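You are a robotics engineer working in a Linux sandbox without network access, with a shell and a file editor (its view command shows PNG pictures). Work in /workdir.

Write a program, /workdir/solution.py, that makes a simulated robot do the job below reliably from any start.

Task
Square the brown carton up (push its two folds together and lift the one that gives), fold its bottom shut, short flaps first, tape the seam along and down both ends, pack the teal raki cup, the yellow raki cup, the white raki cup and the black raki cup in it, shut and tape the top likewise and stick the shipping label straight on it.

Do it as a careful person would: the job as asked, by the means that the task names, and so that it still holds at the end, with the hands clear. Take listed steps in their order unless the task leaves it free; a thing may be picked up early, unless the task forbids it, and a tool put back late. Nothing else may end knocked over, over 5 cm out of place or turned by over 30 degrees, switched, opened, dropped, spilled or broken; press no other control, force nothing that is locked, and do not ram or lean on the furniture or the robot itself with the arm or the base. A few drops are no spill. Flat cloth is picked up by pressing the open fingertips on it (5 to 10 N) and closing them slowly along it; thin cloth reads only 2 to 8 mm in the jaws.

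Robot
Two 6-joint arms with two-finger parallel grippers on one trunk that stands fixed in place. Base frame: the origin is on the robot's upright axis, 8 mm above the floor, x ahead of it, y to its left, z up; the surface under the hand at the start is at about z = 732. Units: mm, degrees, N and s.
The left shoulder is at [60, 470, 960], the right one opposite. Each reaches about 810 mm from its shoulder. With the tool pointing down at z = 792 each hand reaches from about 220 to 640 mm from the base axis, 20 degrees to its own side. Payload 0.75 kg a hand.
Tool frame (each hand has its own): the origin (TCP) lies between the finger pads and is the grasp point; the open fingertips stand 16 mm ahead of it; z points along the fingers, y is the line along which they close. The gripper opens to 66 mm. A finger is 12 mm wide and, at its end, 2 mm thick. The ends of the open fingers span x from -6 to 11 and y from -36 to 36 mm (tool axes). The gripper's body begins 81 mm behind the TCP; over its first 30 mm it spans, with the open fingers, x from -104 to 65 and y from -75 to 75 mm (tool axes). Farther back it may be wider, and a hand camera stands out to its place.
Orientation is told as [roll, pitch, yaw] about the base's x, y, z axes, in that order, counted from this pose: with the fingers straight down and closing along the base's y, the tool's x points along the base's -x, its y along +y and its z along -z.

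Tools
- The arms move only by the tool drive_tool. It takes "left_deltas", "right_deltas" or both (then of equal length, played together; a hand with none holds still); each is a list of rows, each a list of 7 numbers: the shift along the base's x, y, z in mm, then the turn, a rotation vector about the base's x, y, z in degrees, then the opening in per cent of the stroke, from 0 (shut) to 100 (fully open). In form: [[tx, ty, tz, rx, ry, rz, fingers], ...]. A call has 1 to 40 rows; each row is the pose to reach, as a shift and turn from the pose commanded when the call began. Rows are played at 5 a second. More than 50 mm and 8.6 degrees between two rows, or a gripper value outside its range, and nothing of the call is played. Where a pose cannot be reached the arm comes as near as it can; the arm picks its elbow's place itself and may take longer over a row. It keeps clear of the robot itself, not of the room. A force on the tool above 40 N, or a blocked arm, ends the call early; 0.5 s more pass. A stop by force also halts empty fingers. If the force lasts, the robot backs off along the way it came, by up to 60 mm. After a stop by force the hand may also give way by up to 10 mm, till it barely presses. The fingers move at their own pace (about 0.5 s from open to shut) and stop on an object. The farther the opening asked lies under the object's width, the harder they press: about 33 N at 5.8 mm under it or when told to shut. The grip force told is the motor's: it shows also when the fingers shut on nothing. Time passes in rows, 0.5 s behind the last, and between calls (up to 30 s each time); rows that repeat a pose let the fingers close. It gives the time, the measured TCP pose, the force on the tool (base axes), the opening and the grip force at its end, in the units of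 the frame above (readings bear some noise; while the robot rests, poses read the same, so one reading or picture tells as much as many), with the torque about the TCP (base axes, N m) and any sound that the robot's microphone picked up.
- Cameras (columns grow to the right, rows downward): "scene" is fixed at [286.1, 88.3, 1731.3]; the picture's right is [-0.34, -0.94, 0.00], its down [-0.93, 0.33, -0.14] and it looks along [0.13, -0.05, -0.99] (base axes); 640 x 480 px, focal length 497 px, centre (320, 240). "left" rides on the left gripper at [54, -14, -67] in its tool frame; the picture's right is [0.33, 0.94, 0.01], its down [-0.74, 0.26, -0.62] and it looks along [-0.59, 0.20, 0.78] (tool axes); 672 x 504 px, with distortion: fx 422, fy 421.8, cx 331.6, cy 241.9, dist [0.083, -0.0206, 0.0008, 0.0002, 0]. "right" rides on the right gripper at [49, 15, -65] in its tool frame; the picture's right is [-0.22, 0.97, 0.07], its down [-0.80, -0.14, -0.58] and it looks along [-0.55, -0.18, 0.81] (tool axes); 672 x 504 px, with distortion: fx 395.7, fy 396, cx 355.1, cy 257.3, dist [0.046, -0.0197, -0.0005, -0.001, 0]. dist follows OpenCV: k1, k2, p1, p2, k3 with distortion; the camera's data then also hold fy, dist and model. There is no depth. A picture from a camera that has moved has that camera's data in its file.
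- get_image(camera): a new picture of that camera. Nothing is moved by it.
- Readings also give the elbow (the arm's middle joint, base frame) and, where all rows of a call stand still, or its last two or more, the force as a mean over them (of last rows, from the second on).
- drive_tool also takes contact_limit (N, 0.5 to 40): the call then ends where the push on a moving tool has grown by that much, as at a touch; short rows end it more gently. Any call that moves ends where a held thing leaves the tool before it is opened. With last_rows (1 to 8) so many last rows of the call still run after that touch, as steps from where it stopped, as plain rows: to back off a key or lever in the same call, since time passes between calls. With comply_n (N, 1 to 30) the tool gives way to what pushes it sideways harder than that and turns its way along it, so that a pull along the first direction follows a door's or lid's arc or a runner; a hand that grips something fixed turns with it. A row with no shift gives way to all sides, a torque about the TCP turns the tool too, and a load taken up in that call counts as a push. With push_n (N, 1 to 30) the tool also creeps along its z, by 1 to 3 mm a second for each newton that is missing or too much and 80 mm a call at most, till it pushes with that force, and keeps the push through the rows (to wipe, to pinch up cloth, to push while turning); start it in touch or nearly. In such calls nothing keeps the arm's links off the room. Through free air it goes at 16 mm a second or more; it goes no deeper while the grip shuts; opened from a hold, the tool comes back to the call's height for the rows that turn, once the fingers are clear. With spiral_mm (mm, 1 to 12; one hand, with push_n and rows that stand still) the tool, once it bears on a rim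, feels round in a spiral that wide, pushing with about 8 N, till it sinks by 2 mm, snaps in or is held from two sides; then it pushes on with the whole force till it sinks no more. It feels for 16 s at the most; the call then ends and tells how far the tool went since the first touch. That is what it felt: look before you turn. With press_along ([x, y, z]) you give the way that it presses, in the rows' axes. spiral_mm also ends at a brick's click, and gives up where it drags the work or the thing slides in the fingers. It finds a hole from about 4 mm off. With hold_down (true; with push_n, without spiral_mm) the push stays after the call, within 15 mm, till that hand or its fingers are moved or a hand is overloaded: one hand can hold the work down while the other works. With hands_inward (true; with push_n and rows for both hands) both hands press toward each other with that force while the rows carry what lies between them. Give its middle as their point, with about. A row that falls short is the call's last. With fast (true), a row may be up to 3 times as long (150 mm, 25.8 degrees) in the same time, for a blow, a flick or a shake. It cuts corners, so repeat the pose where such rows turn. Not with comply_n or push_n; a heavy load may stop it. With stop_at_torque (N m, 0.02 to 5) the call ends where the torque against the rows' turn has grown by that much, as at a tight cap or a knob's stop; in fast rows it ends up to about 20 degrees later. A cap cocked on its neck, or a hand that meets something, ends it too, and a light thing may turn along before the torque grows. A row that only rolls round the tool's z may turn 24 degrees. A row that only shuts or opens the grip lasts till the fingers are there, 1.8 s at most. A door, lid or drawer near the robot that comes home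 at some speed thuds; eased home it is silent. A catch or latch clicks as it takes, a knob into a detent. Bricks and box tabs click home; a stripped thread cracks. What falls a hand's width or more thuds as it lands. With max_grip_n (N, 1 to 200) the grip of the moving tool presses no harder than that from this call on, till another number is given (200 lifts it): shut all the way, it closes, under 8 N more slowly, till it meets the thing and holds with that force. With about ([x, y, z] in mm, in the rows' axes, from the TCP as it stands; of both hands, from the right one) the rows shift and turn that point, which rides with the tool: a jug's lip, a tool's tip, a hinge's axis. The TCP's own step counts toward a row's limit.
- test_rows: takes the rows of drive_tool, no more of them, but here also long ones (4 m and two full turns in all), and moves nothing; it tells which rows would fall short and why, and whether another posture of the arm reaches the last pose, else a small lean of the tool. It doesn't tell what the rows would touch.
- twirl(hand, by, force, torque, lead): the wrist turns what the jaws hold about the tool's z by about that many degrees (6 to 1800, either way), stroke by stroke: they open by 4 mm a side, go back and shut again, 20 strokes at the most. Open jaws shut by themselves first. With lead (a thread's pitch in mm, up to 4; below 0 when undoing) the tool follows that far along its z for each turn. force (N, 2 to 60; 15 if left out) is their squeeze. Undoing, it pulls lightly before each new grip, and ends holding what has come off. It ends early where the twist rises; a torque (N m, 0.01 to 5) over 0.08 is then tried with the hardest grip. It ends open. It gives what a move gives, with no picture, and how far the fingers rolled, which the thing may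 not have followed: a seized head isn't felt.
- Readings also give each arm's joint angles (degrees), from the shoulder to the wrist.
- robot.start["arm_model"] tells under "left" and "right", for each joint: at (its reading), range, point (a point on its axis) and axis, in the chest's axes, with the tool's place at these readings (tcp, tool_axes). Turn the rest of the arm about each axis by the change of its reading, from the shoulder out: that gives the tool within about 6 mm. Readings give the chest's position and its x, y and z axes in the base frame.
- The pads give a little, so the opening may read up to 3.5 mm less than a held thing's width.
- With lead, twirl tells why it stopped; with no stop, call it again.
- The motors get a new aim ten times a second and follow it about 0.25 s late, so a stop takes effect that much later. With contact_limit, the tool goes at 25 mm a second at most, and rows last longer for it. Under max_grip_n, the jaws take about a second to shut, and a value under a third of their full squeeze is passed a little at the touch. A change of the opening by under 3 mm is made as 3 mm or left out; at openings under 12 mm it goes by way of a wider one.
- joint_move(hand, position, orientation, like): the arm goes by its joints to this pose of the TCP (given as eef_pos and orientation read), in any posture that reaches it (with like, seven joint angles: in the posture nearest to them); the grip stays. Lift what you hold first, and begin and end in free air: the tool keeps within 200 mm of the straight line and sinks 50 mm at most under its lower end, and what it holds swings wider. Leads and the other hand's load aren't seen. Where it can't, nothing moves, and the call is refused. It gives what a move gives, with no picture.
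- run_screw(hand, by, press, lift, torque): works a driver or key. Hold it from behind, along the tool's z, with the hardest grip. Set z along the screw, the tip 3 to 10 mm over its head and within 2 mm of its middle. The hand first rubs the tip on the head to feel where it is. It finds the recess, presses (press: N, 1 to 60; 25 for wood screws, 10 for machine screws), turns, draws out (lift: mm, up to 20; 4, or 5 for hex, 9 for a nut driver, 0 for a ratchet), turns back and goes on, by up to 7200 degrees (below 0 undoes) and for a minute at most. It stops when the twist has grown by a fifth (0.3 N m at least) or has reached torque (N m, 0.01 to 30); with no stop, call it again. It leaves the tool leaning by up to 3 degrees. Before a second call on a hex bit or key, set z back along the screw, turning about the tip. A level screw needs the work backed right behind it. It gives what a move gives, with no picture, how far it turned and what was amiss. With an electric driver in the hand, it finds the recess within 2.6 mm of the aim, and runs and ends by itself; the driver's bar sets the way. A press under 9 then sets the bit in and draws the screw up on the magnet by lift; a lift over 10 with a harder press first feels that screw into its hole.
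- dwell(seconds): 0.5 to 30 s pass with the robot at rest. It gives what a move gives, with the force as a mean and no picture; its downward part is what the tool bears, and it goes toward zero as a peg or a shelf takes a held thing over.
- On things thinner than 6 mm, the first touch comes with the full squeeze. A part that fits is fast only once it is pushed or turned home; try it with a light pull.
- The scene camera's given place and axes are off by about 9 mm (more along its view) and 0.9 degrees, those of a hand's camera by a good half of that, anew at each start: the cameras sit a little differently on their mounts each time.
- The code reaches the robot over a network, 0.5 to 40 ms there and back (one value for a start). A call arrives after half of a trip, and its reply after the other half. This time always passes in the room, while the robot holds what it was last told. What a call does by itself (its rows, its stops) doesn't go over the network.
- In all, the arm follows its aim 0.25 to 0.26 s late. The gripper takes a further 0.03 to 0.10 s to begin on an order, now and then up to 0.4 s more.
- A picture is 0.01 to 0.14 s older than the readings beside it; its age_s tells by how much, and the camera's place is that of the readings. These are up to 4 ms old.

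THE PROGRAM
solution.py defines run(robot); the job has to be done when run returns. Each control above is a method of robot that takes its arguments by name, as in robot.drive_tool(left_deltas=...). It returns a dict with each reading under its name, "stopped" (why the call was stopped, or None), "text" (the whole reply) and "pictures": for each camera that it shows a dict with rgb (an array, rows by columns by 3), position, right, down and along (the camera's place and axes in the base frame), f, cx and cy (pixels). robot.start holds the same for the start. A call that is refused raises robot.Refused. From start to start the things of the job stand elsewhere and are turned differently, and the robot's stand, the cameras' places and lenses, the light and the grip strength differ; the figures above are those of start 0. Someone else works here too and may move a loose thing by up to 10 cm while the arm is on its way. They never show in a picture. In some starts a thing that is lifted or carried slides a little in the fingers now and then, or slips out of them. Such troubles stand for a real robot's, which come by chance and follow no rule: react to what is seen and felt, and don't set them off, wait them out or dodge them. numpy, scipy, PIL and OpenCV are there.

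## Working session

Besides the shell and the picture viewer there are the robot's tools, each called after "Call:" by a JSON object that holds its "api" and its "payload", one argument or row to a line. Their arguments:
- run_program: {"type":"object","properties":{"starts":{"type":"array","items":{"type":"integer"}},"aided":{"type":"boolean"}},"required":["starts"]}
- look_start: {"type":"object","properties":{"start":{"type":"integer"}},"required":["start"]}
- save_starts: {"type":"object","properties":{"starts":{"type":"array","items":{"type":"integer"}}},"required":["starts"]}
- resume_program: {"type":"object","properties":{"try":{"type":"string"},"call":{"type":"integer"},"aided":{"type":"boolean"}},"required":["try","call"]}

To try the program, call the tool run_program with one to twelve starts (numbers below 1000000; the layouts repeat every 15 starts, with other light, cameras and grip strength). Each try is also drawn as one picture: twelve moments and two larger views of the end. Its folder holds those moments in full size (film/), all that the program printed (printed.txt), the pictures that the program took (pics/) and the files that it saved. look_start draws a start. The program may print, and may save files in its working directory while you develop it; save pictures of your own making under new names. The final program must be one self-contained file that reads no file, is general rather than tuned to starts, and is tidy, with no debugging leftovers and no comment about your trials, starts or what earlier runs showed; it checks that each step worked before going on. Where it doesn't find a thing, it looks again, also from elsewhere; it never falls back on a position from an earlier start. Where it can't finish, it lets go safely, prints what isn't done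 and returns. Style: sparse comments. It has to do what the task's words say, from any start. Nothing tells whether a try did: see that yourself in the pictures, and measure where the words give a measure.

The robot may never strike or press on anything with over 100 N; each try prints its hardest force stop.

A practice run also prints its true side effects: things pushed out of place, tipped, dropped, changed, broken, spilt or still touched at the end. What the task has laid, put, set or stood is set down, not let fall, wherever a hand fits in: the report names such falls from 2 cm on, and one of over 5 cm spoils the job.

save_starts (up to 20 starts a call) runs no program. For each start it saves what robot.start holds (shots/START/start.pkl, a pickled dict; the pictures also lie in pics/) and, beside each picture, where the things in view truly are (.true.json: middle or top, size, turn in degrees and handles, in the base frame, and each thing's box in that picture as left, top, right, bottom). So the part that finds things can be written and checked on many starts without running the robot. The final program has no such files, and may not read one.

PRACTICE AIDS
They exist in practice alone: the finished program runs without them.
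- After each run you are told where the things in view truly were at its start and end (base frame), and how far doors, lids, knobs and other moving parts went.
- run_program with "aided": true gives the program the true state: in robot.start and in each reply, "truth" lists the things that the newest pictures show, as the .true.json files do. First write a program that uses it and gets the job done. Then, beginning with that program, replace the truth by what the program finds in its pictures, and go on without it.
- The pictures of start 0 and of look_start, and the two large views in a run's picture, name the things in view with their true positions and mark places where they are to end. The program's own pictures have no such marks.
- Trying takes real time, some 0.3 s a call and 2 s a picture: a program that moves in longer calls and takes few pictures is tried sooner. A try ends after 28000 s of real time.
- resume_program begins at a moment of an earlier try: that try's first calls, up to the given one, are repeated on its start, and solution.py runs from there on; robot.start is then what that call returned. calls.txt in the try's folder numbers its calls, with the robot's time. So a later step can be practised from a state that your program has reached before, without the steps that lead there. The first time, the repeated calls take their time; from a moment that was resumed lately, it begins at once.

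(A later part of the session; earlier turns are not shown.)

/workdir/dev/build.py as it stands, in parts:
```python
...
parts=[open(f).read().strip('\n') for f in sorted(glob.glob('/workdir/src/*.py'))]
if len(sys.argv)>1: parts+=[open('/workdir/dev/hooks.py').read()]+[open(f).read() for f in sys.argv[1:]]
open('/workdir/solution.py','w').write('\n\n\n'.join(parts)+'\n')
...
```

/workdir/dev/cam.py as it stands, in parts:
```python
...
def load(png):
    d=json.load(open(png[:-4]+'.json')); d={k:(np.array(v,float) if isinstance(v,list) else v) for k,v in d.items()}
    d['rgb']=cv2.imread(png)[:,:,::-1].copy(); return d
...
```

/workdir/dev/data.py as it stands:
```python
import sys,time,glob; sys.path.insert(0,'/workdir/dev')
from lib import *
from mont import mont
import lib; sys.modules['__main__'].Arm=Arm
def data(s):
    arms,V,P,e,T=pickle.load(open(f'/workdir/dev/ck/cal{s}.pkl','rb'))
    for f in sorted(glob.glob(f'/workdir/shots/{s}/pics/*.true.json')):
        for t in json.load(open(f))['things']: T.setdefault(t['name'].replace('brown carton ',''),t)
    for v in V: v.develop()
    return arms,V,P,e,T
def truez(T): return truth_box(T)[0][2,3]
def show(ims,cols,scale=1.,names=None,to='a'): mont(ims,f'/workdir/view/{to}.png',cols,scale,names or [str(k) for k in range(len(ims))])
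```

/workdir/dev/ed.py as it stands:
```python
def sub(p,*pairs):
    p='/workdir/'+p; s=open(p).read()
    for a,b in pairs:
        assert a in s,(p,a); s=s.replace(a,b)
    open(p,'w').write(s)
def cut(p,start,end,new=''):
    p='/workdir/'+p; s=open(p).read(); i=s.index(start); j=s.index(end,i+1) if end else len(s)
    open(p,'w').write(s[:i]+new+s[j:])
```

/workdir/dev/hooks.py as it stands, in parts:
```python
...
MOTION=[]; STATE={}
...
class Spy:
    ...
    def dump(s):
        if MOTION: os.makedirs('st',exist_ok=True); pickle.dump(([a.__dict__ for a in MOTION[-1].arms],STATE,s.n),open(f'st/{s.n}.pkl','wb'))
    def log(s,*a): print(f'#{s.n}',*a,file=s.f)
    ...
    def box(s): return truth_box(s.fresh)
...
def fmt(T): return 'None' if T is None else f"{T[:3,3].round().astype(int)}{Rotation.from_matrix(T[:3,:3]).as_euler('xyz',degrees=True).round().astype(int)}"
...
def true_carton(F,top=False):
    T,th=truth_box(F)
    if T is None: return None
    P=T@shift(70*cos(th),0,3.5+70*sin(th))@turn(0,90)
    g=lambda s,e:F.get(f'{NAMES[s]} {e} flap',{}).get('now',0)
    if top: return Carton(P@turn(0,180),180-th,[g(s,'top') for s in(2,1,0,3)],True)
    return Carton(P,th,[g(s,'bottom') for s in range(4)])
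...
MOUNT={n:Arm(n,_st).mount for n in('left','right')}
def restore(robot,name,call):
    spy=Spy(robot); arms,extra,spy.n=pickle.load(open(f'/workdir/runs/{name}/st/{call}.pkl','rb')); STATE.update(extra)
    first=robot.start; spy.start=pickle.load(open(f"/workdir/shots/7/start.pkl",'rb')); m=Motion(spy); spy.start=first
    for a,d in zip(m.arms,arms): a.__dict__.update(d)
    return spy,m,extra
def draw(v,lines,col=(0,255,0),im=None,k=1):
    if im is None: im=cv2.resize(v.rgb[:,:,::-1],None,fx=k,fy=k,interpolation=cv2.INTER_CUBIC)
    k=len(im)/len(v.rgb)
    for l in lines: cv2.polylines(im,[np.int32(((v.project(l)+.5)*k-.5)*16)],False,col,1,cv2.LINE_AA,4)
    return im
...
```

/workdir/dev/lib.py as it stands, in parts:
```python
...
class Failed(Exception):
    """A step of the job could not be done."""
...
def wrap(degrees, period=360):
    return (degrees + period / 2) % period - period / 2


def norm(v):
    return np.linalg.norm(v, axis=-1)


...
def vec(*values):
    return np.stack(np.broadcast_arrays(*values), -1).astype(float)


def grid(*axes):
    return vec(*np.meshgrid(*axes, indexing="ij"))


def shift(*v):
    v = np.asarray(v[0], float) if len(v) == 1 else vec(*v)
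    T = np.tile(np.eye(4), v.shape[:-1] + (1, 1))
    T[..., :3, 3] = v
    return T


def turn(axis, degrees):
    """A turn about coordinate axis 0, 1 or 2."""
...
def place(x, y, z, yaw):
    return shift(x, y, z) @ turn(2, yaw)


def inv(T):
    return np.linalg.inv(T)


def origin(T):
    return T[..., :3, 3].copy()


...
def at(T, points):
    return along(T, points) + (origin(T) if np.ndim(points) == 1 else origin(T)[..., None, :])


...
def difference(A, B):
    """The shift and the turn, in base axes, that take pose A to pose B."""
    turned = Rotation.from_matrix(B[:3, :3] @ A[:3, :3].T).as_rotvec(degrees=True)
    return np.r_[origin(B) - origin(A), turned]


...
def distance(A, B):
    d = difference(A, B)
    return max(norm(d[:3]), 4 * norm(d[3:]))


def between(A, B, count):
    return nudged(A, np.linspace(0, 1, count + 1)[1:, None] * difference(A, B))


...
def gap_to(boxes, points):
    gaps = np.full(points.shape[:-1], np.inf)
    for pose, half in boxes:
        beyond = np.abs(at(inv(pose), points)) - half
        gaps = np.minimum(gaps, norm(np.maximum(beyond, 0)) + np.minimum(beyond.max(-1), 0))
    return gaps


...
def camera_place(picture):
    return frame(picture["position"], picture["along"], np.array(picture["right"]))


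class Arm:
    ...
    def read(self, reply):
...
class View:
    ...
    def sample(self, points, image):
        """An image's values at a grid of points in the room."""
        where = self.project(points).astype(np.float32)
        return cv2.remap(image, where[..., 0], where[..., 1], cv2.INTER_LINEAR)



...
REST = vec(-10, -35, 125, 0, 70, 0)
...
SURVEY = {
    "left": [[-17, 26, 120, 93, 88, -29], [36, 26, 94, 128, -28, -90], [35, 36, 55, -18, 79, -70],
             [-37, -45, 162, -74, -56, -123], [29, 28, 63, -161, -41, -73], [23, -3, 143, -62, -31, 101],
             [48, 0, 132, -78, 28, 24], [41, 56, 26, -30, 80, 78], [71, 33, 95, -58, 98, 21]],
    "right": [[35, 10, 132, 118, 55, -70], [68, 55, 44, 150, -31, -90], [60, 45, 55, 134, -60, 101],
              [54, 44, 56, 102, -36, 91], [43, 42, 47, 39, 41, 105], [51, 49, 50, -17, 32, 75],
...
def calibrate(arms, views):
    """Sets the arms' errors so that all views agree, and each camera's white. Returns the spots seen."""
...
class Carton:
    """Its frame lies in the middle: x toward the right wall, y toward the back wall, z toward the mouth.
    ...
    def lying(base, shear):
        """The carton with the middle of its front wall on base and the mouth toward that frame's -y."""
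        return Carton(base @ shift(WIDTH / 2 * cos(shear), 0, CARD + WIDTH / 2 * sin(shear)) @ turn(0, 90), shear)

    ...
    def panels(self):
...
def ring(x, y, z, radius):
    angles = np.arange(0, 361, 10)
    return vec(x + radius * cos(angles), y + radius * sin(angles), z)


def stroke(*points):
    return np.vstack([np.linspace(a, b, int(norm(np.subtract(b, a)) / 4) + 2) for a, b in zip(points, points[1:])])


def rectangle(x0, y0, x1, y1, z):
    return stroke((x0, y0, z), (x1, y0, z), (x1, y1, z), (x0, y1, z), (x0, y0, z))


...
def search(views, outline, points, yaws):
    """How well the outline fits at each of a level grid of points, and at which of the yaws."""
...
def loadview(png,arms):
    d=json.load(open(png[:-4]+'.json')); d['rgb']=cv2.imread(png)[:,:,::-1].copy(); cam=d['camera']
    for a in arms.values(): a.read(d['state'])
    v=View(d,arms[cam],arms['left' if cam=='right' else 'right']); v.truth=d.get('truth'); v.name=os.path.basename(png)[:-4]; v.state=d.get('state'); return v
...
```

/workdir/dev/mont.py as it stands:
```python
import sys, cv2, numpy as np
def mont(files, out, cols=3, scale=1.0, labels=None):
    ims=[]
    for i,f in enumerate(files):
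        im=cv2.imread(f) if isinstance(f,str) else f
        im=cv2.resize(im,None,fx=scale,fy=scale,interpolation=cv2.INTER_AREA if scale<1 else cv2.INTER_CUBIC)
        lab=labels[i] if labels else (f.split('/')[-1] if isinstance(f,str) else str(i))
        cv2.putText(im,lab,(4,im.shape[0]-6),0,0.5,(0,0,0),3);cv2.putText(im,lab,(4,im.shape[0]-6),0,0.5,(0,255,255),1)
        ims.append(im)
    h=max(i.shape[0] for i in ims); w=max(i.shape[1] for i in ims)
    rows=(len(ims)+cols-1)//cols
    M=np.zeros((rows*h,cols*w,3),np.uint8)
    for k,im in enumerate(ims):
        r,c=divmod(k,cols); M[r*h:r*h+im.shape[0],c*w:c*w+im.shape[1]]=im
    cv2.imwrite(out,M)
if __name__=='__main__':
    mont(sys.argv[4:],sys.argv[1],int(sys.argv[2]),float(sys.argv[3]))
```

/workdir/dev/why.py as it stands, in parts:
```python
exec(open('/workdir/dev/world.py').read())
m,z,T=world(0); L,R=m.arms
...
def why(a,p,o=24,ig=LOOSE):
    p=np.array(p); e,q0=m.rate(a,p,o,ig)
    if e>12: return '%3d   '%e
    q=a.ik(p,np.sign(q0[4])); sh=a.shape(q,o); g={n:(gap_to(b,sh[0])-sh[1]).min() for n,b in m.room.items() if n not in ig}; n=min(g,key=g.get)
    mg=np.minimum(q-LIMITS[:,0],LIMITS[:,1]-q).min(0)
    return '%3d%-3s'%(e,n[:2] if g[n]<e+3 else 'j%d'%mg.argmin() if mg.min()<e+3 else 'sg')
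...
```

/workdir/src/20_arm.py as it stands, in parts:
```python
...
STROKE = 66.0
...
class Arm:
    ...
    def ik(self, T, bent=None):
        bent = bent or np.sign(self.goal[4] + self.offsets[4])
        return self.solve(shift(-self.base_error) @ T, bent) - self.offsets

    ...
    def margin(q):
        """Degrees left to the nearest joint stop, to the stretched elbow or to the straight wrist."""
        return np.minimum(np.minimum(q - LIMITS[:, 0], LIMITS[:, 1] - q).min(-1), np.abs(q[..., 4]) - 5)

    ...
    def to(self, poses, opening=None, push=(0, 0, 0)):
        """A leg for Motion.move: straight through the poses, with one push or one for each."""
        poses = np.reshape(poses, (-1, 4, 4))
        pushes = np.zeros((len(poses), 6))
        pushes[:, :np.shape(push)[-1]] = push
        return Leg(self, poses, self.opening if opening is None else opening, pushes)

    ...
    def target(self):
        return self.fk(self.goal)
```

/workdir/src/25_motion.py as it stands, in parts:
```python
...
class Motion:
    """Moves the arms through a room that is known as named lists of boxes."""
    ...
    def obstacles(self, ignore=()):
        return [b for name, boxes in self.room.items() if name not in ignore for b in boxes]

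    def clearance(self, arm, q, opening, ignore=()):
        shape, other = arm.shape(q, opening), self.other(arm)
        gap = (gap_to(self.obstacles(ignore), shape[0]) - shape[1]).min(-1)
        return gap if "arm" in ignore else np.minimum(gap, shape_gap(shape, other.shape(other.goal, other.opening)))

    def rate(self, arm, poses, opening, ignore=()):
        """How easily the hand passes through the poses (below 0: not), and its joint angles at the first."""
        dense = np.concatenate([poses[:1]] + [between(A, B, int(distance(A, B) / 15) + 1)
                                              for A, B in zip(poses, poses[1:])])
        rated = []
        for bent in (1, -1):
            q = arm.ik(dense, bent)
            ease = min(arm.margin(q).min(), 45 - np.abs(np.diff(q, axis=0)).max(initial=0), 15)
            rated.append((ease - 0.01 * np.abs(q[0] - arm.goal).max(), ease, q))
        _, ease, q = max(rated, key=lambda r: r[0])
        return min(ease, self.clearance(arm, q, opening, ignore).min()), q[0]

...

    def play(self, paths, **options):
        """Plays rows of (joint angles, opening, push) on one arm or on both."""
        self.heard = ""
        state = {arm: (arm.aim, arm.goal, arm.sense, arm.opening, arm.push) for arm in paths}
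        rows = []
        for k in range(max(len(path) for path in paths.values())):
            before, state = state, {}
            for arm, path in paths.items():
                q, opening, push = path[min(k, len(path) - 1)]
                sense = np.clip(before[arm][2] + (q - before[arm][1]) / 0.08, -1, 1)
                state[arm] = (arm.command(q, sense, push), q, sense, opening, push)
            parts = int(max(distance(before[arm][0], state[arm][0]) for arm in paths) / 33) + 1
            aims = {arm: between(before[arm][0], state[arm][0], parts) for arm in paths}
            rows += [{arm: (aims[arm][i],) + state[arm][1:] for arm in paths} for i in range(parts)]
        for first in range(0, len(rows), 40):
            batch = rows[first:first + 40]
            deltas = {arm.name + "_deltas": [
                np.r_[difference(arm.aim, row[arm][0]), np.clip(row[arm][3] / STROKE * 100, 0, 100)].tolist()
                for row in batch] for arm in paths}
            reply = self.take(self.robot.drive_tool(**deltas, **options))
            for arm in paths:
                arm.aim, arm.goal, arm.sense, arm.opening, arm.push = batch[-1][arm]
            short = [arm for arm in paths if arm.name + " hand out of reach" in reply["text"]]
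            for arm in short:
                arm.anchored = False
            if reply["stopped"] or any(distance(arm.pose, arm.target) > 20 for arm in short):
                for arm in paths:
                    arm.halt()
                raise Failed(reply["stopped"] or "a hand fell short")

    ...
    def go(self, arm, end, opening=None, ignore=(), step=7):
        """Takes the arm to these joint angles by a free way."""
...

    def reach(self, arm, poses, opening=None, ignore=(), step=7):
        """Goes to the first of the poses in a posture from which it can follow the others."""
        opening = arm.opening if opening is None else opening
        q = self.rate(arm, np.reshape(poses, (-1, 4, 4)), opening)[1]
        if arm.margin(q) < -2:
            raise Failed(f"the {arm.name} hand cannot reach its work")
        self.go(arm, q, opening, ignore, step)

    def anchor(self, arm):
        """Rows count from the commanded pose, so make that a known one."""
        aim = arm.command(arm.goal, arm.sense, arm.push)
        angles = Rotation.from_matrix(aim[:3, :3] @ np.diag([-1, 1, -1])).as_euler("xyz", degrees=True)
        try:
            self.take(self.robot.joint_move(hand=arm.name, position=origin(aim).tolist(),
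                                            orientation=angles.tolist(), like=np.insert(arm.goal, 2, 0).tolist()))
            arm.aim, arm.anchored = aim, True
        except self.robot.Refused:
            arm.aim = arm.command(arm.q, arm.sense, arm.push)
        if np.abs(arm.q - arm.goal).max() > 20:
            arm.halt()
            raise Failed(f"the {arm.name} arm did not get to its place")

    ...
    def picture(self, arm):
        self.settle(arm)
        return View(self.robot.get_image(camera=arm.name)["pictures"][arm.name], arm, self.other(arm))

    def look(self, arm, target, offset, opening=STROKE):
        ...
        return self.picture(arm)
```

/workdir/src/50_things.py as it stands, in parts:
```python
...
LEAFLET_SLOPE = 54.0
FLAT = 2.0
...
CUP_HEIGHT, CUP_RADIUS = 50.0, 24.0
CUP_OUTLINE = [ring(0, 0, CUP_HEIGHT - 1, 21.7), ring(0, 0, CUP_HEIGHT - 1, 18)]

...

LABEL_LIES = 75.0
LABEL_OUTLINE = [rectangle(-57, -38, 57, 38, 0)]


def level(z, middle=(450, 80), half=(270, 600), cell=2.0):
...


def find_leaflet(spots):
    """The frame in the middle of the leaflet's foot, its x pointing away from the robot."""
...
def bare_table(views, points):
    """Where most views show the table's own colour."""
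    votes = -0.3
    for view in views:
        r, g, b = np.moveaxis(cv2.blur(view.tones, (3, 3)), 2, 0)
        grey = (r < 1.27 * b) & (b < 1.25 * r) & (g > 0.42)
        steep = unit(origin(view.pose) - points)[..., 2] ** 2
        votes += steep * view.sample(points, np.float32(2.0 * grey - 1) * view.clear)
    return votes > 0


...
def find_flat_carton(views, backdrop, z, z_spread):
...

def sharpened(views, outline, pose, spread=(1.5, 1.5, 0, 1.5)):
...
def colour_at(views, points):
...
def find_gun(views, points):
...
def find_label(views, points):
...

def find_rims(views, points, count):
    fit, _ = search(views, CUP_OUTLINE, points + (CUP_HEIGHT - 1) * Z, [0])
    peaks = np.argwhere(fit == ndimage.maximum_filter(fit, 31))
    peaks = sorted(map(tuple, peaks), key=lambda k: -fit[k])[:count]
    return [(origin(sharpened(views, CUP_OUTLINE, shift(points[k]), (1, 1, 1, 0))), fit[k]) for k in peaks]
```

```bash
cd /workdir
python3 - <<'E'
import sys; sys.path.insert(0,'dev')
from ed import *
sub('src/20_arm.py',('''        poses = np.reshape(poses, (-1, 4, 4))
        pushes =''','''        poses = np.reshape(poses, (-1, 4, 4))
        if poses[0, :3, 0] @ self.target[:3, 0] < 0:
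            poses = poses @ turn(2, 180)
        pushes ='''),('''"""A leg for Motion.move: straight through the poses, with one push or one for each."""''','''"""A leg for Motion.move through the poses, with the fingers the way round that they are now."""'''))
cut('src/25_motion.py','    def rate(self','    def play(self','''    def rate(self, arm, poses, opening, ignore=(), rolls=(0, 180)):
        """How easily the hand passes through the poses (below 0: not), and its joint angles at the first."""
        poses = np.reshape(poses, (-1, 4, 4))
        dense = np.concatenate([poses[:1]] + [between(A, B, int(distance(A, B) / 15) + 1)
                                              for A, B in zip(poses, poses[1:])])
        rated = []
        for roll, bent in itertools.product(rolls, (1, -1)):
            q = arm.ik(dense @ turn(2, roll), bent)
            ease = min(arm.margin(q).min(), 45 - np.abs(np.diff(q, axis=0)).max(initial=0), 15)
            if ease > 0:
                ease = min(ease, self.clearance(arm, q, opening, ignore).min())
            rated.append((ease - roll / 60 - 0.01 * np.abs(q[0] - arm.goal).max(), ease, q[0]))
        return max(rated, key=lambda r: r[0])[1:]

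    def choose(self, arm, options, opening, ignore=(), rolls=(0, 180)):
        """Of {key: poses}, the easiest one's key and first joint angles; earlier ones and near ones go first."""
        rated = []
        for rank, (key, poses) in enumerate(options.items()):
            ease, q = self.rate(arm, poses, opening, ignore, rolls)
            if ease > 0:
                rated.append((ease - 4 * rank / len(options) - 0.01 * np.abs(q - arm.goal).max(), key, q))
        if not rated:
            raise Failed(f"the {arm.name} hand has no room to work")
        return max(rated, key=lambda r: r[0])[1:]

''')
cut('src/25_motion.py','    def reach(self','    def anchor(self','''    def reach(self, arm, options, opening, touching=(), rolls=(0, 180), step=7):
        """Goes to where a list of poses begins, or the easiest of {key: poses}, ready to follow it."""
        key, q = self.choose(arm, options if isinstance(options, dict) else {0: options}, opening, touching, rolls)
        self.go(arm, q, opening, step=step)
        return key

''')
sub('src/50_things.py',('np.float32(2.0 * grey - 1)','np.float32(1.5 * grey - 0.5)'))
cut('src/50_things.py','def find_rims',None,'''def cup_name(colour):
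    r, g, b = colour
    if g > 1.35 * r + 0.03:
        return "teal"
    if r > 1.7 * b + 0.08:
        return "yellow"
    return "white" if g > 0.45 else "black"


def find_cup(views, points, name, taken):
    """The foot of the upright cup of that colour, outside the boxes that are taken, and how well it shows."""
    fit, _ = search(views, CUP_OUTLINE, points + (CUP_HEIGHT - 1) * Z, [0])
    fit[gap_to(taken, points + 25 * Z) < 10] = 0
    peaks = np.argwhere((fit == ndimage.maximum_filter(fit, 21)) & (fit > 0.15))
    for k in sorted(map(tuple, peaks), key=lambda k: -fit[k])[:6]:
        foot = sharpened(views, CUP_OUTLINE, shift(points[k]), (1, 1, 0, 0))
        if cup_name(colour_at(views, at(foot, ring(0, 0, CUP_HEIGHT, 19.8)))) == name:
            return foot, fit[k]
    return None, 0
''')
sub('src/50_things.py',('LABEL_LIES = 75.0','GUN_BOXES = [([-61, -12, -16], [70, 12, 16]), ([66, -28, -29], [184, 80, 29]), ([180, -45, -29], [246, 10, 29])]\n\nLABEL_LIES = 75.0'),
 ('LABEL_OUTLINE = [rectangle(-57, -38, 57, 38, 0)]','LABEL_OUTLINE = [rectangle(-57, -38, 57, 38, 0)]\nFEEDER_BOXES = [([-35, -60, -75], [86, 60, 1]), ([-57, -38, -3], [57, 38, 1])]'),
 ('CUP_OUTLINE =','CUP_BOXES = [([-21, -21, 0], [21, 21, 52])]\nCUP_OUTLINE ='))
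E
cat > src/70_bench.py <<'E'
# -------------------------------------------------------- what stands where

CUPS = ("teal", "yellow", "white", "black")
# A point of the table and where to look at it from.
TABLE_LOOKS = {
    "left": [(450, 560, -60, -30, 310), (450, 390, -60, 40, 300), (440, 200, -80, 130, 300), (440, 60, 60, 160, 260)],
    "right": [(400, -420, -40, -20, 310), (440, -270, -60, -80, 300), (330, -120, 0, -120, 290),
              (520, -120, -130, -140, 280), (440, 100, -40, -170, 290)]}


class Bench(Motion):
    """Knows where the things on the table are, and keeps that up by looking."""

    def __init__(self, robot):
        super().__init__(robot)
        self.table = 742.0
        self.carton = self.bare = None
        self.things = {}

    def put(self, name, pose):
        self.things[name] = pose
        self.room[name] = [box(pose, *b) for b in {"gun": GUN_BOXES, "label": FEEDER_BOXES}.get(name, CUP_BOXES)]

    def put_carton(self, carton):
        self.carton, self.room["carton"] = carton, carton.panels()

    def put_table(self, top, leaflet, half_width):
        self.room["table"] = [box(np.eye(4), [100, -1900, 600], [1200, 1900, top])]
        self.room["leaflet"] = [box(leaflet @ turn(1, -LEAFLET_SLOPE), [0, -half_width, -200], [400, half_width, 0])]

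    def rest(self, *arms):
        for arm in arms or self.arms:
            self.go(arm, REST, STROKE)

    def scan(self, arms):
        views = []
        for arm in arms:
            views += [self.look(arm, vec(x, y, self.table), vec(*eye)) for x, y, *eye in TABLE_LOOKS[arm.name]]
            self.rest(arm)
        return views

    def survey(self):
        self.put_table(845, shift(530, 290, 700), 620)
        for arm in self.arms:
            self.anchor(arm)
        self.rest()
        views, slanted = self.scan(self.arms), []
        for arm in self.arms:
            for q in SURVEY[arm.name]:
                self.go(arm, vec(*q))
                slanted.append(self.picture(arm))
            self.rest(arm)
        leaflet = find_leaflet(calibrate(self.arms, views + slanted))
        self.put_table(self.table, leaflet, 300)
        base, fit = find_flat_carton(views, self.backdrop(), self.table, 6)
        if fit < 0.85:
            raise Failed("the flat carton is not to be seen")
        self.table = base[2, 3] + 1
        self.put_table(self.table, leaflet, 300)
        self.put_carton(Carton.lying(shift(Z) @ base, FLAT))
        for name in ("gun", "label") + CUPS:
            if not self.spot(name, views + slanted, level(self.table)):
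                self.seek(name, self.arms)
        points = level(self.table, half=(270, 680), cell=4)
        known = gap_to(self.obstacles(("table", "leaflet", "trunk", "label")), points + 5 * Z) < 25
        self.bare = ndimage.binary_closing(bare_table(views + slanted, points) | known, iterations=4)

    def backdrop(self):
        """What may show brown without being the carton: the leaflet and the floor before the table."""
        return self.room["leaflet"] + [box(np.eye(4), [-900, -2000, 700], [230, 2000, self.table - 10])]

    def spot(self, name, views, points):
        """Notes the thing's place if the views show it at one of the points of the table."""
        if name == "gun":
            pose, fit = find_gun(views, points)
        elif name == "label":
            pose, fit = find_label(views, points + LABEL_LIES * Z)
        else:
            pose, fit = find_cup(views, points, name, self.room["gun"] + self.room["label"] + self.room["leaflet"])
        self.robot.log('spot', name, len(views), fmt(pose), round(fit, 2), off(self, name, pose))  # DEV
        if fit > 0.2:
            self.put(name, pose)
        return fit > 0.2

    def seek(self, name, arms):
        raise Failed(f"the {name} is not to be seen")
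E
cat >> dev/hooks.py <<'E'
def true_pose(T,name):
    t=T.get({'gun':'red tape gun','label':'shipping label'}.get(name,name+' raki cup'))
    if not t: return None
    if name=='gun': return place(*t['centre'],t['yaw'])@shift(-92.7,-17.6,0)
    if name=='label': return place(*t['centre'],wrap(t['yaw']+90,180))
    return shift(*t['centre'][:2],t['foot_top_z'][0])
def gauge(m):
    if 'g' not in STATE:
        c=true_carton(m.robot.truth); STATE['g']=m.carton.pose@inv(c.pose) if c else np.eye(4)
        STATE['g']=shift(origin(m.carton.pose)-origin(c.pose)) if c else np.eye(4)
    return STATE['g']
def off(m,name,pose):
    t=true_pose(m.robot.truth,name)
    return None if t is None or pose is None else difference(gauge(m)@t,pose)[[0,1,2,5]]
E
python3 - <<'E'
import sys; sys.path.insert(0,'/workdir/dev')
from ed import *
cut('dev/hooks.py',"        if MOTION: os.makedirs","    def log","""        if MOTION: os.makedirs('st',exist_ok=True); pickle.dump(({k:v for k,v in MOTION[-1].__dict__.items() if k not in('robot','left','right','arms','carton')},[a.__dict__ for a in MOTION[-1].arms],getattr(MOTION[-1],'carton',None) and vars(MOTION[-1].carton),STATE,s.n,s.truth),open(f'st/{s.n}.pkl','wb'))
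""")
cut('dev/hooks.py',"def restore(","def draw(","""def restore(robot,name,call,cls=None):
    spy=Spy(robot); job,arms,c,extra,spy.n,spy.truth=pickle.load(open(f'/workdir/runs/{name}/st/{call}.pkl','rb')); STATE.update(extra)
    first=robot.start; spy.start=_st; m=(cls or Job)(spy); spy.start=first; m.__dict__.update(job); m.carton=c and Carton(**c); MOTION[:]=[m]
    for a,d in zip(m.arms,arms): a.__dict__.update(d)
    return spy,m
""")
E
cat > exp/survey.py <<'E'
def run(robot):
    spy=Spy(robot); m=Bench(spy); L,R=m.arms; t=time.process_time()
    m.survey(); spy.log('cpu',time.process_time()-t,'gauge',origin(gauge(m)),'table',m.table)
    cv2.imwrite('bare.png',np.uint8(m.bare[::-1,::-1]*200))
    m.look(L,vec(200,100,760),vec(230,120,130)); spy.dump()
E
python3 dev/build.py exp/survey.py
```

```text
(no output)
```

Call:
{"api": "run_program", "payload": {
  "starts": [0,2,5],
  "aided": true
}}

```text
start 0: the program ran to its end; ended at 252 s after 114 calls; force stops 0; side effects: none; picture: runs/065_start0/film.png
truly, at the start (base frame, mm): teal raki cup middle [612.0, 187.0, 757.0], turned 126.0 degrees; brown carton inside top [422.0, 334.0, 805.0], turned -112.0 degrees; yellow raki cup middle [536.0, -60.0, 757.0], turned 58.0 degrees; white raki cup middle [313.0, -170.0, 757.0], turned 67.0 degrees; black raki cup middle [346.0, 64.0, 757.0], turned 167.0 degrees; shipping label middle [425.0, -184.0, 807.0], turned -102.0 degrees; brown carton back wall middle [406.0, 189.0, 742.0], turned to 178.0 degrees (shut 90.0, open 0.0); brown carton back bottom flap middle [331.0, 220.0, 742.0], turned to 0.0 degrees (shut 90.0, open 0.0); brown carton left wall middle [469.0, 342.0, 740.0], turned to 2.0 degrees (shut 90.0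, open 0.0); brown carton right wall middle [397.0, 166.0, 736.0], turned to 2.0 degrees (shut 90.0, open 0.0); brown carton back top flap middle [482.0, 158.0, 742.0], turned to 0.0 degrees (shut 90.0, open 0.0); brown carton front bottom flap middle [384.0, 349.0, 734.0], turned to 0.0 degrees (shut 90.0, open 0.0); brown carton left bottom flap middle [397.0, 371.0, 740.0], turned to 0.0 degrees (shut 90.0, open 0.0); brown carton right bottom flap middle [325.0, 195.0, 736.0], turned to -0.0 degrees (shut 90.0, open 0.0); brown carton front top flap middle [534.0, 288.0, 734.0], turned to 0.0 degrees (shut 90.0, open 0.0); brown carton left top flap middle [540.0, 313.0, 740.0], turned to 0.0 degrees (shut 90.0, open 0.0)
truly, at the end (base frame, mm): teal raki cup middle [612.0, 187.0, 757.0], turned 126.0 degrees; yellow raki cup middle [536.0, -60.0, 757.0], turned 58.0 degrees; white raki cup middle [313.0, -170.0, 757.0], turned 67.0 degrees; black raki cup middle [346.0, 64.0, 757.0], turned 167.0 degrees; shipping label middle [425.0, -184.0, 807.0], turned -102.0 degrees; brown carton back bottom flap middle [331.0, 220.0, 742.0], turned to 0.0 degrees (shut 90.0, open 0.0); brown carton back wall middle [406.0, 189.0, 742.0], turned to 178.0 degrees (shut 90.0, open 0.0); brown carton back top flap middle [482.0, 158.0, 742.0], turned to 0.0 degrees (shut 90.0, open 0.0); brown carton front bottom flap middle [384.0, 349.0, 734.0], turned to 0.0 degrees (shut 90.0, open 0.0); brown carton left bottom flap middle [397.0, 371.0, 740.0], turned to 0.0 degrees (shut 90.0, open 0.0); brown carton left wall middle [469.0, 342.0, 740.0], turned to 2.0 degrees (shut 90.0, open 0.0); brown carton front top flap middle [534.0, 288.0, 734.0], turned to 0.0 degrees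 (shut 90.0, open 0.0); brown carton left top flap middle [540.0, 313.0, 740.0], turned to 0.0 degrees (shut 90.0, open 0.0); blue t-shirt middle [509.0, -494.0, 758.0], its own corners (two of the hem, then the upper outer ends) [[454.0, -517.0, 737.0], [479.0, -470.0, 734.0], [519.0, -527.0, 733.0], [506.0, -348.0, 739.0]], the middle of its top edge [548.0, -455.0, 734.0], 20% lying open; red tape gun middle [480.0, 525.0, 761.0], turned 58.0 degrees; label feeder middle [451.0, -189.0, 769.0], turned -102.0 degrees
truly, parts that move: brown carton back wall turns from 90 (shut) to 0 (open) degrees: 178 at the start, 178 to 178 on the way, 178 at the end; brown carton back bottom flap turns from 90 (shut) to 0 (open) degrees: 0 at the start, 0 to 0 on the way, 0 at the end; brown carton left wall turns from 90 (shut) to 0 (open) degrees: 2 at the start, 2 to 2 on the way, 2 at the end; brown carton right wall turns from 90 (shut) to 0 (open) degrees: 2 at the start, 2 to 2 on the way, 2 at the end; brown carton back top flap turns from 90 (shut) to 0 (open) degrees: 0 at the start, 0 to 0 on the way, 0 at the end; brown carton front bottom flap turns from 90 (shut) to 0 (open) degrees: 0 at the start, 0 to 0 on the way, 0 at the end; brown carton left bottom flap turns from 90 (shut) to 0 (open) degrees: 0 at the start, 0 to 0 on the way, 0 at the end; brown carton right bottom flap turns from 90 (shut) to 0 (open) degrees: -0 at the start, -0 to -0 on the way, -0 at the end

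start 2: the program ran to its end; ended at 244 s after 111 calls; force stops 0; side effects: none; picture: runs/065_start2/film.png
truly, at the start (base frame, mm): teal raki cup middle [293.0, -21.0, 759.0], turned 92.0 degrees; brown carton inside top [313.0, 206.0, 807.0], turned -17.0 degrees; yellow raki cup middle [289.0, 56.0, 759.0], turned -7.0 degrees; white raki cup middle [538.0, -15.0, 759.0], turned -163.0 degrees; black raki cup middle [279.0, -201.0, 759.0], turned -142.0 degrees; shipping label middle [467.0, -158.0, 809.0], turned -69.0 degrees; brown carton left bottom flap middle [278.0, 177.0, 742.0], turned to 0.0 degrees (shut 90.0, open 0.0); blue t-shirt middle [401.0, -504.0, 760.0], its own corners (two of the hem, then the upper outer ends) [[345.0, -524.0, 739.0], [373.0, -479.0, 735.0], [408.0, -538.0, 735.0], [408.0, -359.0, 741.0]], the middle of its top edge [443.0, -469.0, 735.0], 20% lying open; brown carton front bottom flap middle [301.0, 166.0, 735.0], turned to -0.0 degrees (shut 90.0, open 0.0); brown carton left wall middle [301.0, 252.0, 742.0], turned to 2.0 degrees (shut 90.0, open 0.0); folded orange t-shirt middle [318.0, -895.0, 765.0], turned -92.0 degrees; brown carton back bottom flap middle [435.0, 126.0, 744.0], turned to 0.0 degrees (shut 90.0, open 0.0); brown carton back wall middle [459.0, 204.0, 744.0], turned to 178.0 degrees (shut 90.0, open 0.0); brown carton left top flap middle [323.0, 326.0, 742.0], turned to 0.0 degrees (shut 90.0, open 0.0); folded orange t-shirt middle [327.0, -891.0, 744.0], turned -95.0 degrees; brown carton front top flap middle [348.0, 322.0, 735.0], turned to -0.0 degrees (shut 90.0, open 0.0)
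truly, at the end (base frame, mm): teal raki cup middle [293.0, -21.0, 759.0], turned 92.0 degrees; brown carton inside top [313.0, 206.0, 807.0], turned -17.0 degrees; yellow raki cup middle [289.0, 56.0, 759.0], turned -7.0 degrees; white raki cup middle [538.0, -15.0, 759.0], turned -163.0 degrees; black raki cup middle [279.0, -201.0, 759.0], turned -142.0 degrees; shipping label middle [467.0, -158.0, 809.0], turned -69.0 degrees; brown carton front bottom flap middle [301.0, 166.0, 735.0], turned to -0.0 degrees (shut 90.0, open 0.0); brown carton left wall middle [301.0, 252.0, 742.0], turned to 2.0 degrees (shut 90.0, open 0.0); brown carton left bottom flap middle [278.0, 177.0, 742.0], turned to 0.0 degrees (shut 90.0, open 0.0); brown carton back wall middle [459.0, 204.0, 744.0], turned to 178.0 degrees (shut 90.0, open 0.0); brown carton back bottom flap middle [435.0, 126.0, 744.0], turned to 0.0 degrees (shut 90.0, open 0.0); brown carton front top flap middle [348.0, 322.0, 735.0], turned to -0.0 degrees (shut 90.0, open 0.0); brown carton left top flap middle [323.0, 326.0, 742.0], turned to 0.0 degrees (shut 90.0, open 0.0); brown carton back top flap middle [482.0, 282.0, 744.0], turned to 0.0 degrees (shut 90.0, open 0.0); red tape gun middle [444.0, 459.0, 763.0], turned -43.0 degrees; blue t-shirt middle [401.0, -504.0, 760.0], its own corners (two of the hem, then the upper outer ends) [[345.0, -524.0, 739.0], [373.0, -479.0, 735.0], [408.0, -538.0, 735.0], [408.0, -359.0, 741.0]], the middle of its top edge [443.0, -469.0, 735.0], 20% lying open
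truly, parts that move: brown carton left bottom flap turns from 90 (shut) to 0 (open) degrees: 0 at the start, 0 to 0 on the way, 0 at the end; brown carton front bottom flap turns from 90 (shut) to 0 (open) degrees: -0 at the start, -0 to -0 on the way, -0 at the end; brown carton left wall turns from 90 (shut) to 0 (open) degrees: 2 at the start, 2 to 2 on the way, 2 at the end; brown carton back bottom flap turns from 90 (shut) to 0 (open) degrees: 0 at the start, 0 to 0 on the way, 0 at the end; brown carton back wall turns from 90 (shut) to 0 (open) degrees: 178 at the start, 178 to 178 on the way, 178 at the end; brown carton left top flap turns from 90 (shut) to 0 (open) degrees: 0 at the start, 0 to 0 on the way, 0 at the end; brown carton front top flap turns from 90 (shut) to 0 (open) degrees: -0 at the start, -0 to -0 on the way, -0 at the end; brown carton back top flap turns from 90 (shut) to 0 (open) degrees: 0 at the start, 0 to 0 on the way, 0 at the end

start 5: the program ran to its end; ended at 246 s after 112 calls; force stops 0; side effects: none; picture: runs/065_start5/film.png
truly, at the start (base frame, mm): teal raki cup middle [298.0, -161.0, 764.0], turned 113.0 degrees; brown carton inside top [340.0, -22.0, 812.0], turned 21.0 degrees; yellow raki cup middle [400.0, -148.0, 764.0], turned -28.0 degrees; white raki cup middle [349.0, -213.0, 764.0], turned 1.0 degrees; black raki cup middle [569.0, -76.0, 764.0], turned 83.0 degrees; shipping label middle [517.0, -218.0, 814.0], turned -75.0 degrees; brown carton left wall middle [302.0, 6.0, 746.0], turned to 2.0 degrees (shut 90.0, open 0.0); brown carton left top flap middle [274.0, 78.0, 746.0], turned to 0.0 degrees (shut 90.0, open 0.0); brown carton front top flap middle [296.0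, 91.0, 740.0], turned to -0.0 degrees (shut 90.0, open 0.0); brown carton left bottom flap middle [330.0, -67.0, 746.0], turned to 0.0 degrees (shut 90.0, open 0.0); brown carton front bottom flap middle [355.0, -61.0, 740.0], turned to -0.0 degrees (shut 90.0, open 0.0); label feeder middle [542.0, -211.0, 776.0], turned -75.0 degrees; blue t-shirt middle [499.0, -577.0, 765.0], its own corners (two of the hem, then the upper outer ends) [[446.0, -605.0, 744.0], [467.0, -556.0, 740.0], [511.0, -610.0, 739.0], [485.0, -432.0, 745.0]], the middle of its top edge [535.0, -536.0, 740.0], 20% lying open; brown carton back wall middle [456.0, 65.0, 749.0], turned to 178.0 degrees (shut 90.0, open 0.0); brown carton back top flap middle [427.0, 141.0, 749.0], turned to 0.0 degrees (shut 90.0, open 0.0); brown carton back bottom flap middle [485.0, -11.0, 749.0], turned to 0.0 degrees (shut 90.0, open 0.0)
truly, at the end (base frame, mm): teal raki cup middle [298.0, -161.0, 764.0], turned 113.0 degrees; brown carton inside top [340.0, -22.0, 812.0], turned 21.0 degrees; yellow raki cup middle [400.0, -148.0, 764.0], turned -28.0 degrees; white raki cup middle [349.0, -213.0, 764.0], turned 1.0 degrees; black raki cup middle [569.0, -76.0, 764.0], turned 83.0 degrees; shipping label middle [517.0, -218.0, 814.0], turned -75.0 degrees; brown carton back top flap middle [427.0, 141.0, 749.0], turned to 0.0 degrees (shut 90.0, open 0.0); brown carton front top flap middle [296.0, 91.0, 740.0], turned to -0.0 degrees (shut 90.0, open 0.0); brown carton left top flap middle [274.0, 78.0, 746.0], turned to 0.0 degrees (shut 90.0, open 0.0); red tape gun middle [395.0, 367.0, 767.0], turned -32.0 degrees; brown carton back wall middle [456.0, 65.0, 749.0], turned to 178.0 degrees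 (shut 90.0, open 0.0); brown carton left wall middle [302.0, 6.0, 746.0], turned to 2.0 degrees (shut 90.0, open 0.0); brown carton back bottom flap middle [485.0, -11.0, 749.0], turned to 0.0 degrees (shut 90.0, open 0.0); brown carton front bottom flap middle [355.0, -61.0, 740.0], turned to -0.0 degrees (shut 90.0, open 0.0); brown carton left bottom flap middle [330.0, -67.0, 746.0], turned to 0.0 degrees (shut 90.0, open 0.0); leaflet middle [708.0, 266.0, 871.0], turned -85.0 degrees
truly, parts that move: brown carton left wall turns from 90 (shut) to 0 (open) degrees: 2 at the start, 2 to 2 on the way, 2 at the end; brown carton left top flap turns from 90 (shut) to 0 (open) degrees: 0 at the start, 0 to 0 on the way, 0 at the end; brown carton front top flap turns from 90 (shut) to 0 (open) degrees: -0 at the start, -0 to -0 on the way, -0 at the end; brown carton left bottom flap turns from 90 (shut) to 0 (open) degrees: 0 at the start, 0 to 0 on the way, 0 at the end; brown carton front bottom flap turns from 90 (shut) to 0 (open) degrees: -0 at the start, -0 to -0 on the way, -0 at the end; brown carton back wall turns from 90 (shut) to 0 (open) degrees: 178 at the start, 178 to 178 on the way, 178 at the end; brown carton back top flap turns from 90 (shut) to 0 (open) degrees: 0 at the start, 0 to 0 on the way, 0 at the end; brown carton back bottom flap turns from 90 (shut) to 0 (open) degrees: 0 at the start, 0 to 0 on the way, 0 at the end
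```

```bash
cd /workdir && cat runs/065_*/out.txt; python3 dev/mont.py view/a.png 3 0.7 $(for d in runs/065_*; do ls $d/my/*.png | tail -1; done) runs/065_*/bare.png
```

```text
#111 spot gun 27 [448 434 759][ 0  0 58] 0.41 [ 1.3  0.3  0.1 -0.1]
#111 spot label 27 [ 423 -186  805][  0   0 -12] 0.59 [-2.3  0.5  0.1 -0.1]
#111 spot teal 27 [614 184 730][0 0 0] 0.75 [1.  0.5 0.1 0. ]
#111 spot yellow 27 [536 -63 730][0 0 0] 0.69 [-0.3  0.3  0.1  0. ]
#111 spot white 27 [ 314 -172  730][0 0 0] 0.56 [0.3 0.7 0.1 0. ]
#111 spot black 27 [343  63 730][0 0 0] 0.61 [-3.4  1.6  0.1  0. ]
#111 cpu 21.463628198000002 gauge [ 0.6 -3.  -2.2] table 729.8127943630823
#107 spot gun 27 [363 508 760][  0   0 -43] 0.44 [ 2.6  0.6 -0.2 -0.3]
#107 spot label 27 [ 463 -161  806][ 0  0 21] 0.61 [ 0.4 -0.8 -0.2  0.4]
#107 spot teal 27 [291 -23 731][0 0 0] 0.47 [ 2.3  0.2 -0.2  0. ]
#107 spot yellow 27 [287  57 731][0 0 0] 0.48 [ 2.4  3.2 -0.2  0. ]
#107 spot white 27 [532 -18 731][0 0 0] 0.6 [-1.9 -1.5 -0.2  0. ]
#107 spot black 27 [ 273 -201  731][0 0 0] 0.45 [-1.6  2.1 -0.2  0. ]
#107 cpu 20.770115042999997 gauge [-4.  -1.8 -2.6] table 731.1763712519559
#109 spot gun 27 [304 401 767][  0   0 -32] 0.38 [-3.6  2.   0.5  0.1]
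#109 spot label 27 [ 517 -217  813][ 0  0 15] 0.47 [-0.2  3.1 -0.5 -0. ]
#109 spot teal 27 [ 296 -167  738][0 0 0] 0.44 [-2.5 -4.   0.5  0. ]
#109 spot yellow 27 [ 397 -147  738][0 0 0] 0.54 [-3.5  2.5  0.5  0. ]
#109 spot white 27 [ 346 -214  738][0 0 0] 0.6 [-3.2  0.8  0.5  0. ]
#109 spot black 27 [570 -77 738][0 0 0] 0.48 [0.9 1.1 0.5 0. ]
#109 cpu 20.662630831999998 gauge [ 0.6 -1.9 -0.7] table 737.8273348343613
```

View /workdir/view/a.png

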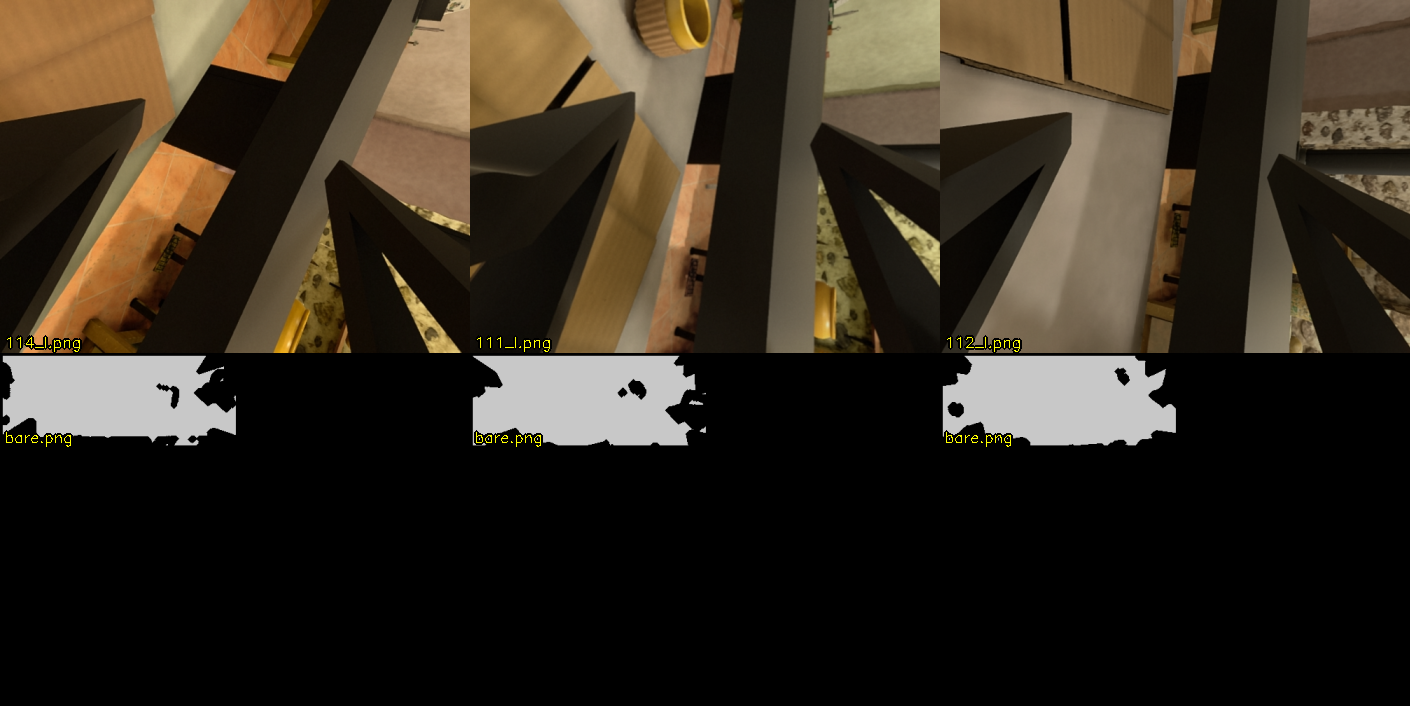

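```bash
cd /workdir && cat >> dev/data.py <<'E'
class FakeRobot:
    start=pickle.load(open('/workdir/shots/7/start.pkl','rb')); Refused=KeyboardInterrupt; truth={}
    def log(s,*a): print(*a)
def state(run,call=None,cls=None):
    "the job as it was after that call, without a robot"
    run=glob.glob(f'/workdir/runs/{run}')[0]; calls=sorted(int(f[:-4]) for f in os.listdir(run+'/st')); call=calls[-1] if call is None else max(c for c in calls if c<=call)
    job,arms,c,extra,n,truth=pickle.load(open(f'{run}/st/{call}.pkl','rb')); r=FakeRobot(); r.truth=truth
    m=(cls or getattr(lib,'Job',Bench))(r); m.__dict__.update(job); m.carton=c and Carton(**c); lib.STATE.clear(); lib.STATE.update(extra); m.dir=run
    for a,d in zip(m.arms,arms): a.__dict__.update(d)
    return m
def views(m,lo=0,hi=9999): return [loadview(f,{a.name:a for a in m.arms}) for f in sorted(glob.glob(m.dir+'/my/*.png'),key=lambda f:int(os.path.basename(f).split('_')[0])) if lo<=int(os.path.basename(f).split('_')[0])<=hi]
E
cat > /tmp/a.py <<'E'
exec(open('/workdir/dev/data.py').read())
ims=[]
for s in(0,2,5):
    m=state(f'065_start{s}'); v=views(m,100)[-1]
    im=draw(v,[stroke((200,-100,z),(200,300,z)) for z in(830,780,770)]); ims.append(draw(v,[stroke((x,-100,m.table),(x,300,m.table)) for x in(200,250)],(0,0,255),im))
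show(ims,3,.6)
E
python3 /tmp/a.py
```

```text
(no output)
```

View /workdir/view/a.png

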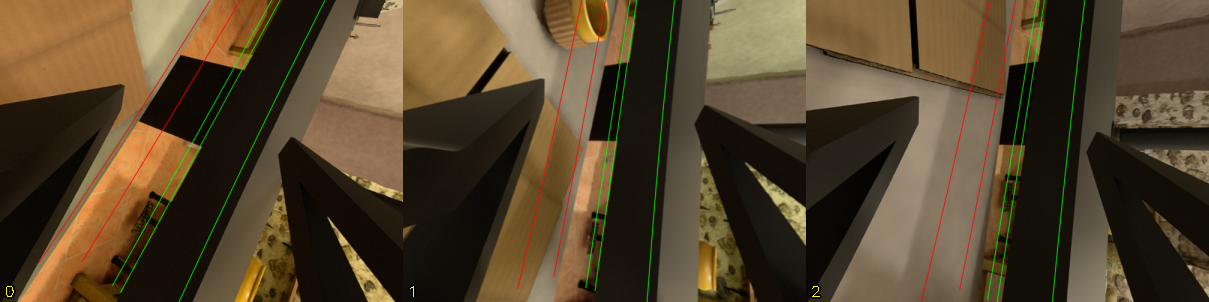

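```bash
cd /workdir && cat > /tmp/a.py <<'E'
exec(open('/workdir/dev/data.py').read())
for s in(0,2,5):
    m=state(f'065_start{s}'); v=views(m,100)[-1]; zs=np.arange(760,870,.5)
    for x in(190,200):
        im=np.sqrt(v.sample(grid([x],np.arange(-100,200,5.),zs)[0],v.tones)); g=np.median(norm(np.diff(im,axis=1)),0)
        print(s,x,origin(v.pose),zs[g[:100].argmax()],zs[130+g[130:].argmax()])
    p=pickle.load(open(f'shots/{s}/start.pkl','rb'))['pictures']['scene']; T=camera_place(p); xs=np.arange(150,250,1.)
    l=at(inv(T),grid(xs,np.arange(-300,300,10.),[842])[:,:,0]); px=np.float32(l[...,:2]/l[...,2:]*p['f']+[p['cx'],p['cy']])
    im=cv2.remap(p['rgb'],px[...,0],px[...,1],1).astype(float); print('scene',xs[np.median(norm(np.diff(im,axis=0)),1).argmax()])
E
python3 /tmp/a.py
```

```text
0 190 [435.1 219.5 884.4] 779.0 838.0
0 200 [435.1 219.5 884.4] 783.0 840.0
scene 200.0
2 190 [432.5 224.6 887.5] 776.5 836.5
2 200 [432.5 224.6 887.5] 781.5 838.5
scene 190.0
5 190 [423.1 219.5 887.3] 779.0 839.0
5 200 [423.1 219.5 887.3] 783.5 841.0
scene 172.0
```

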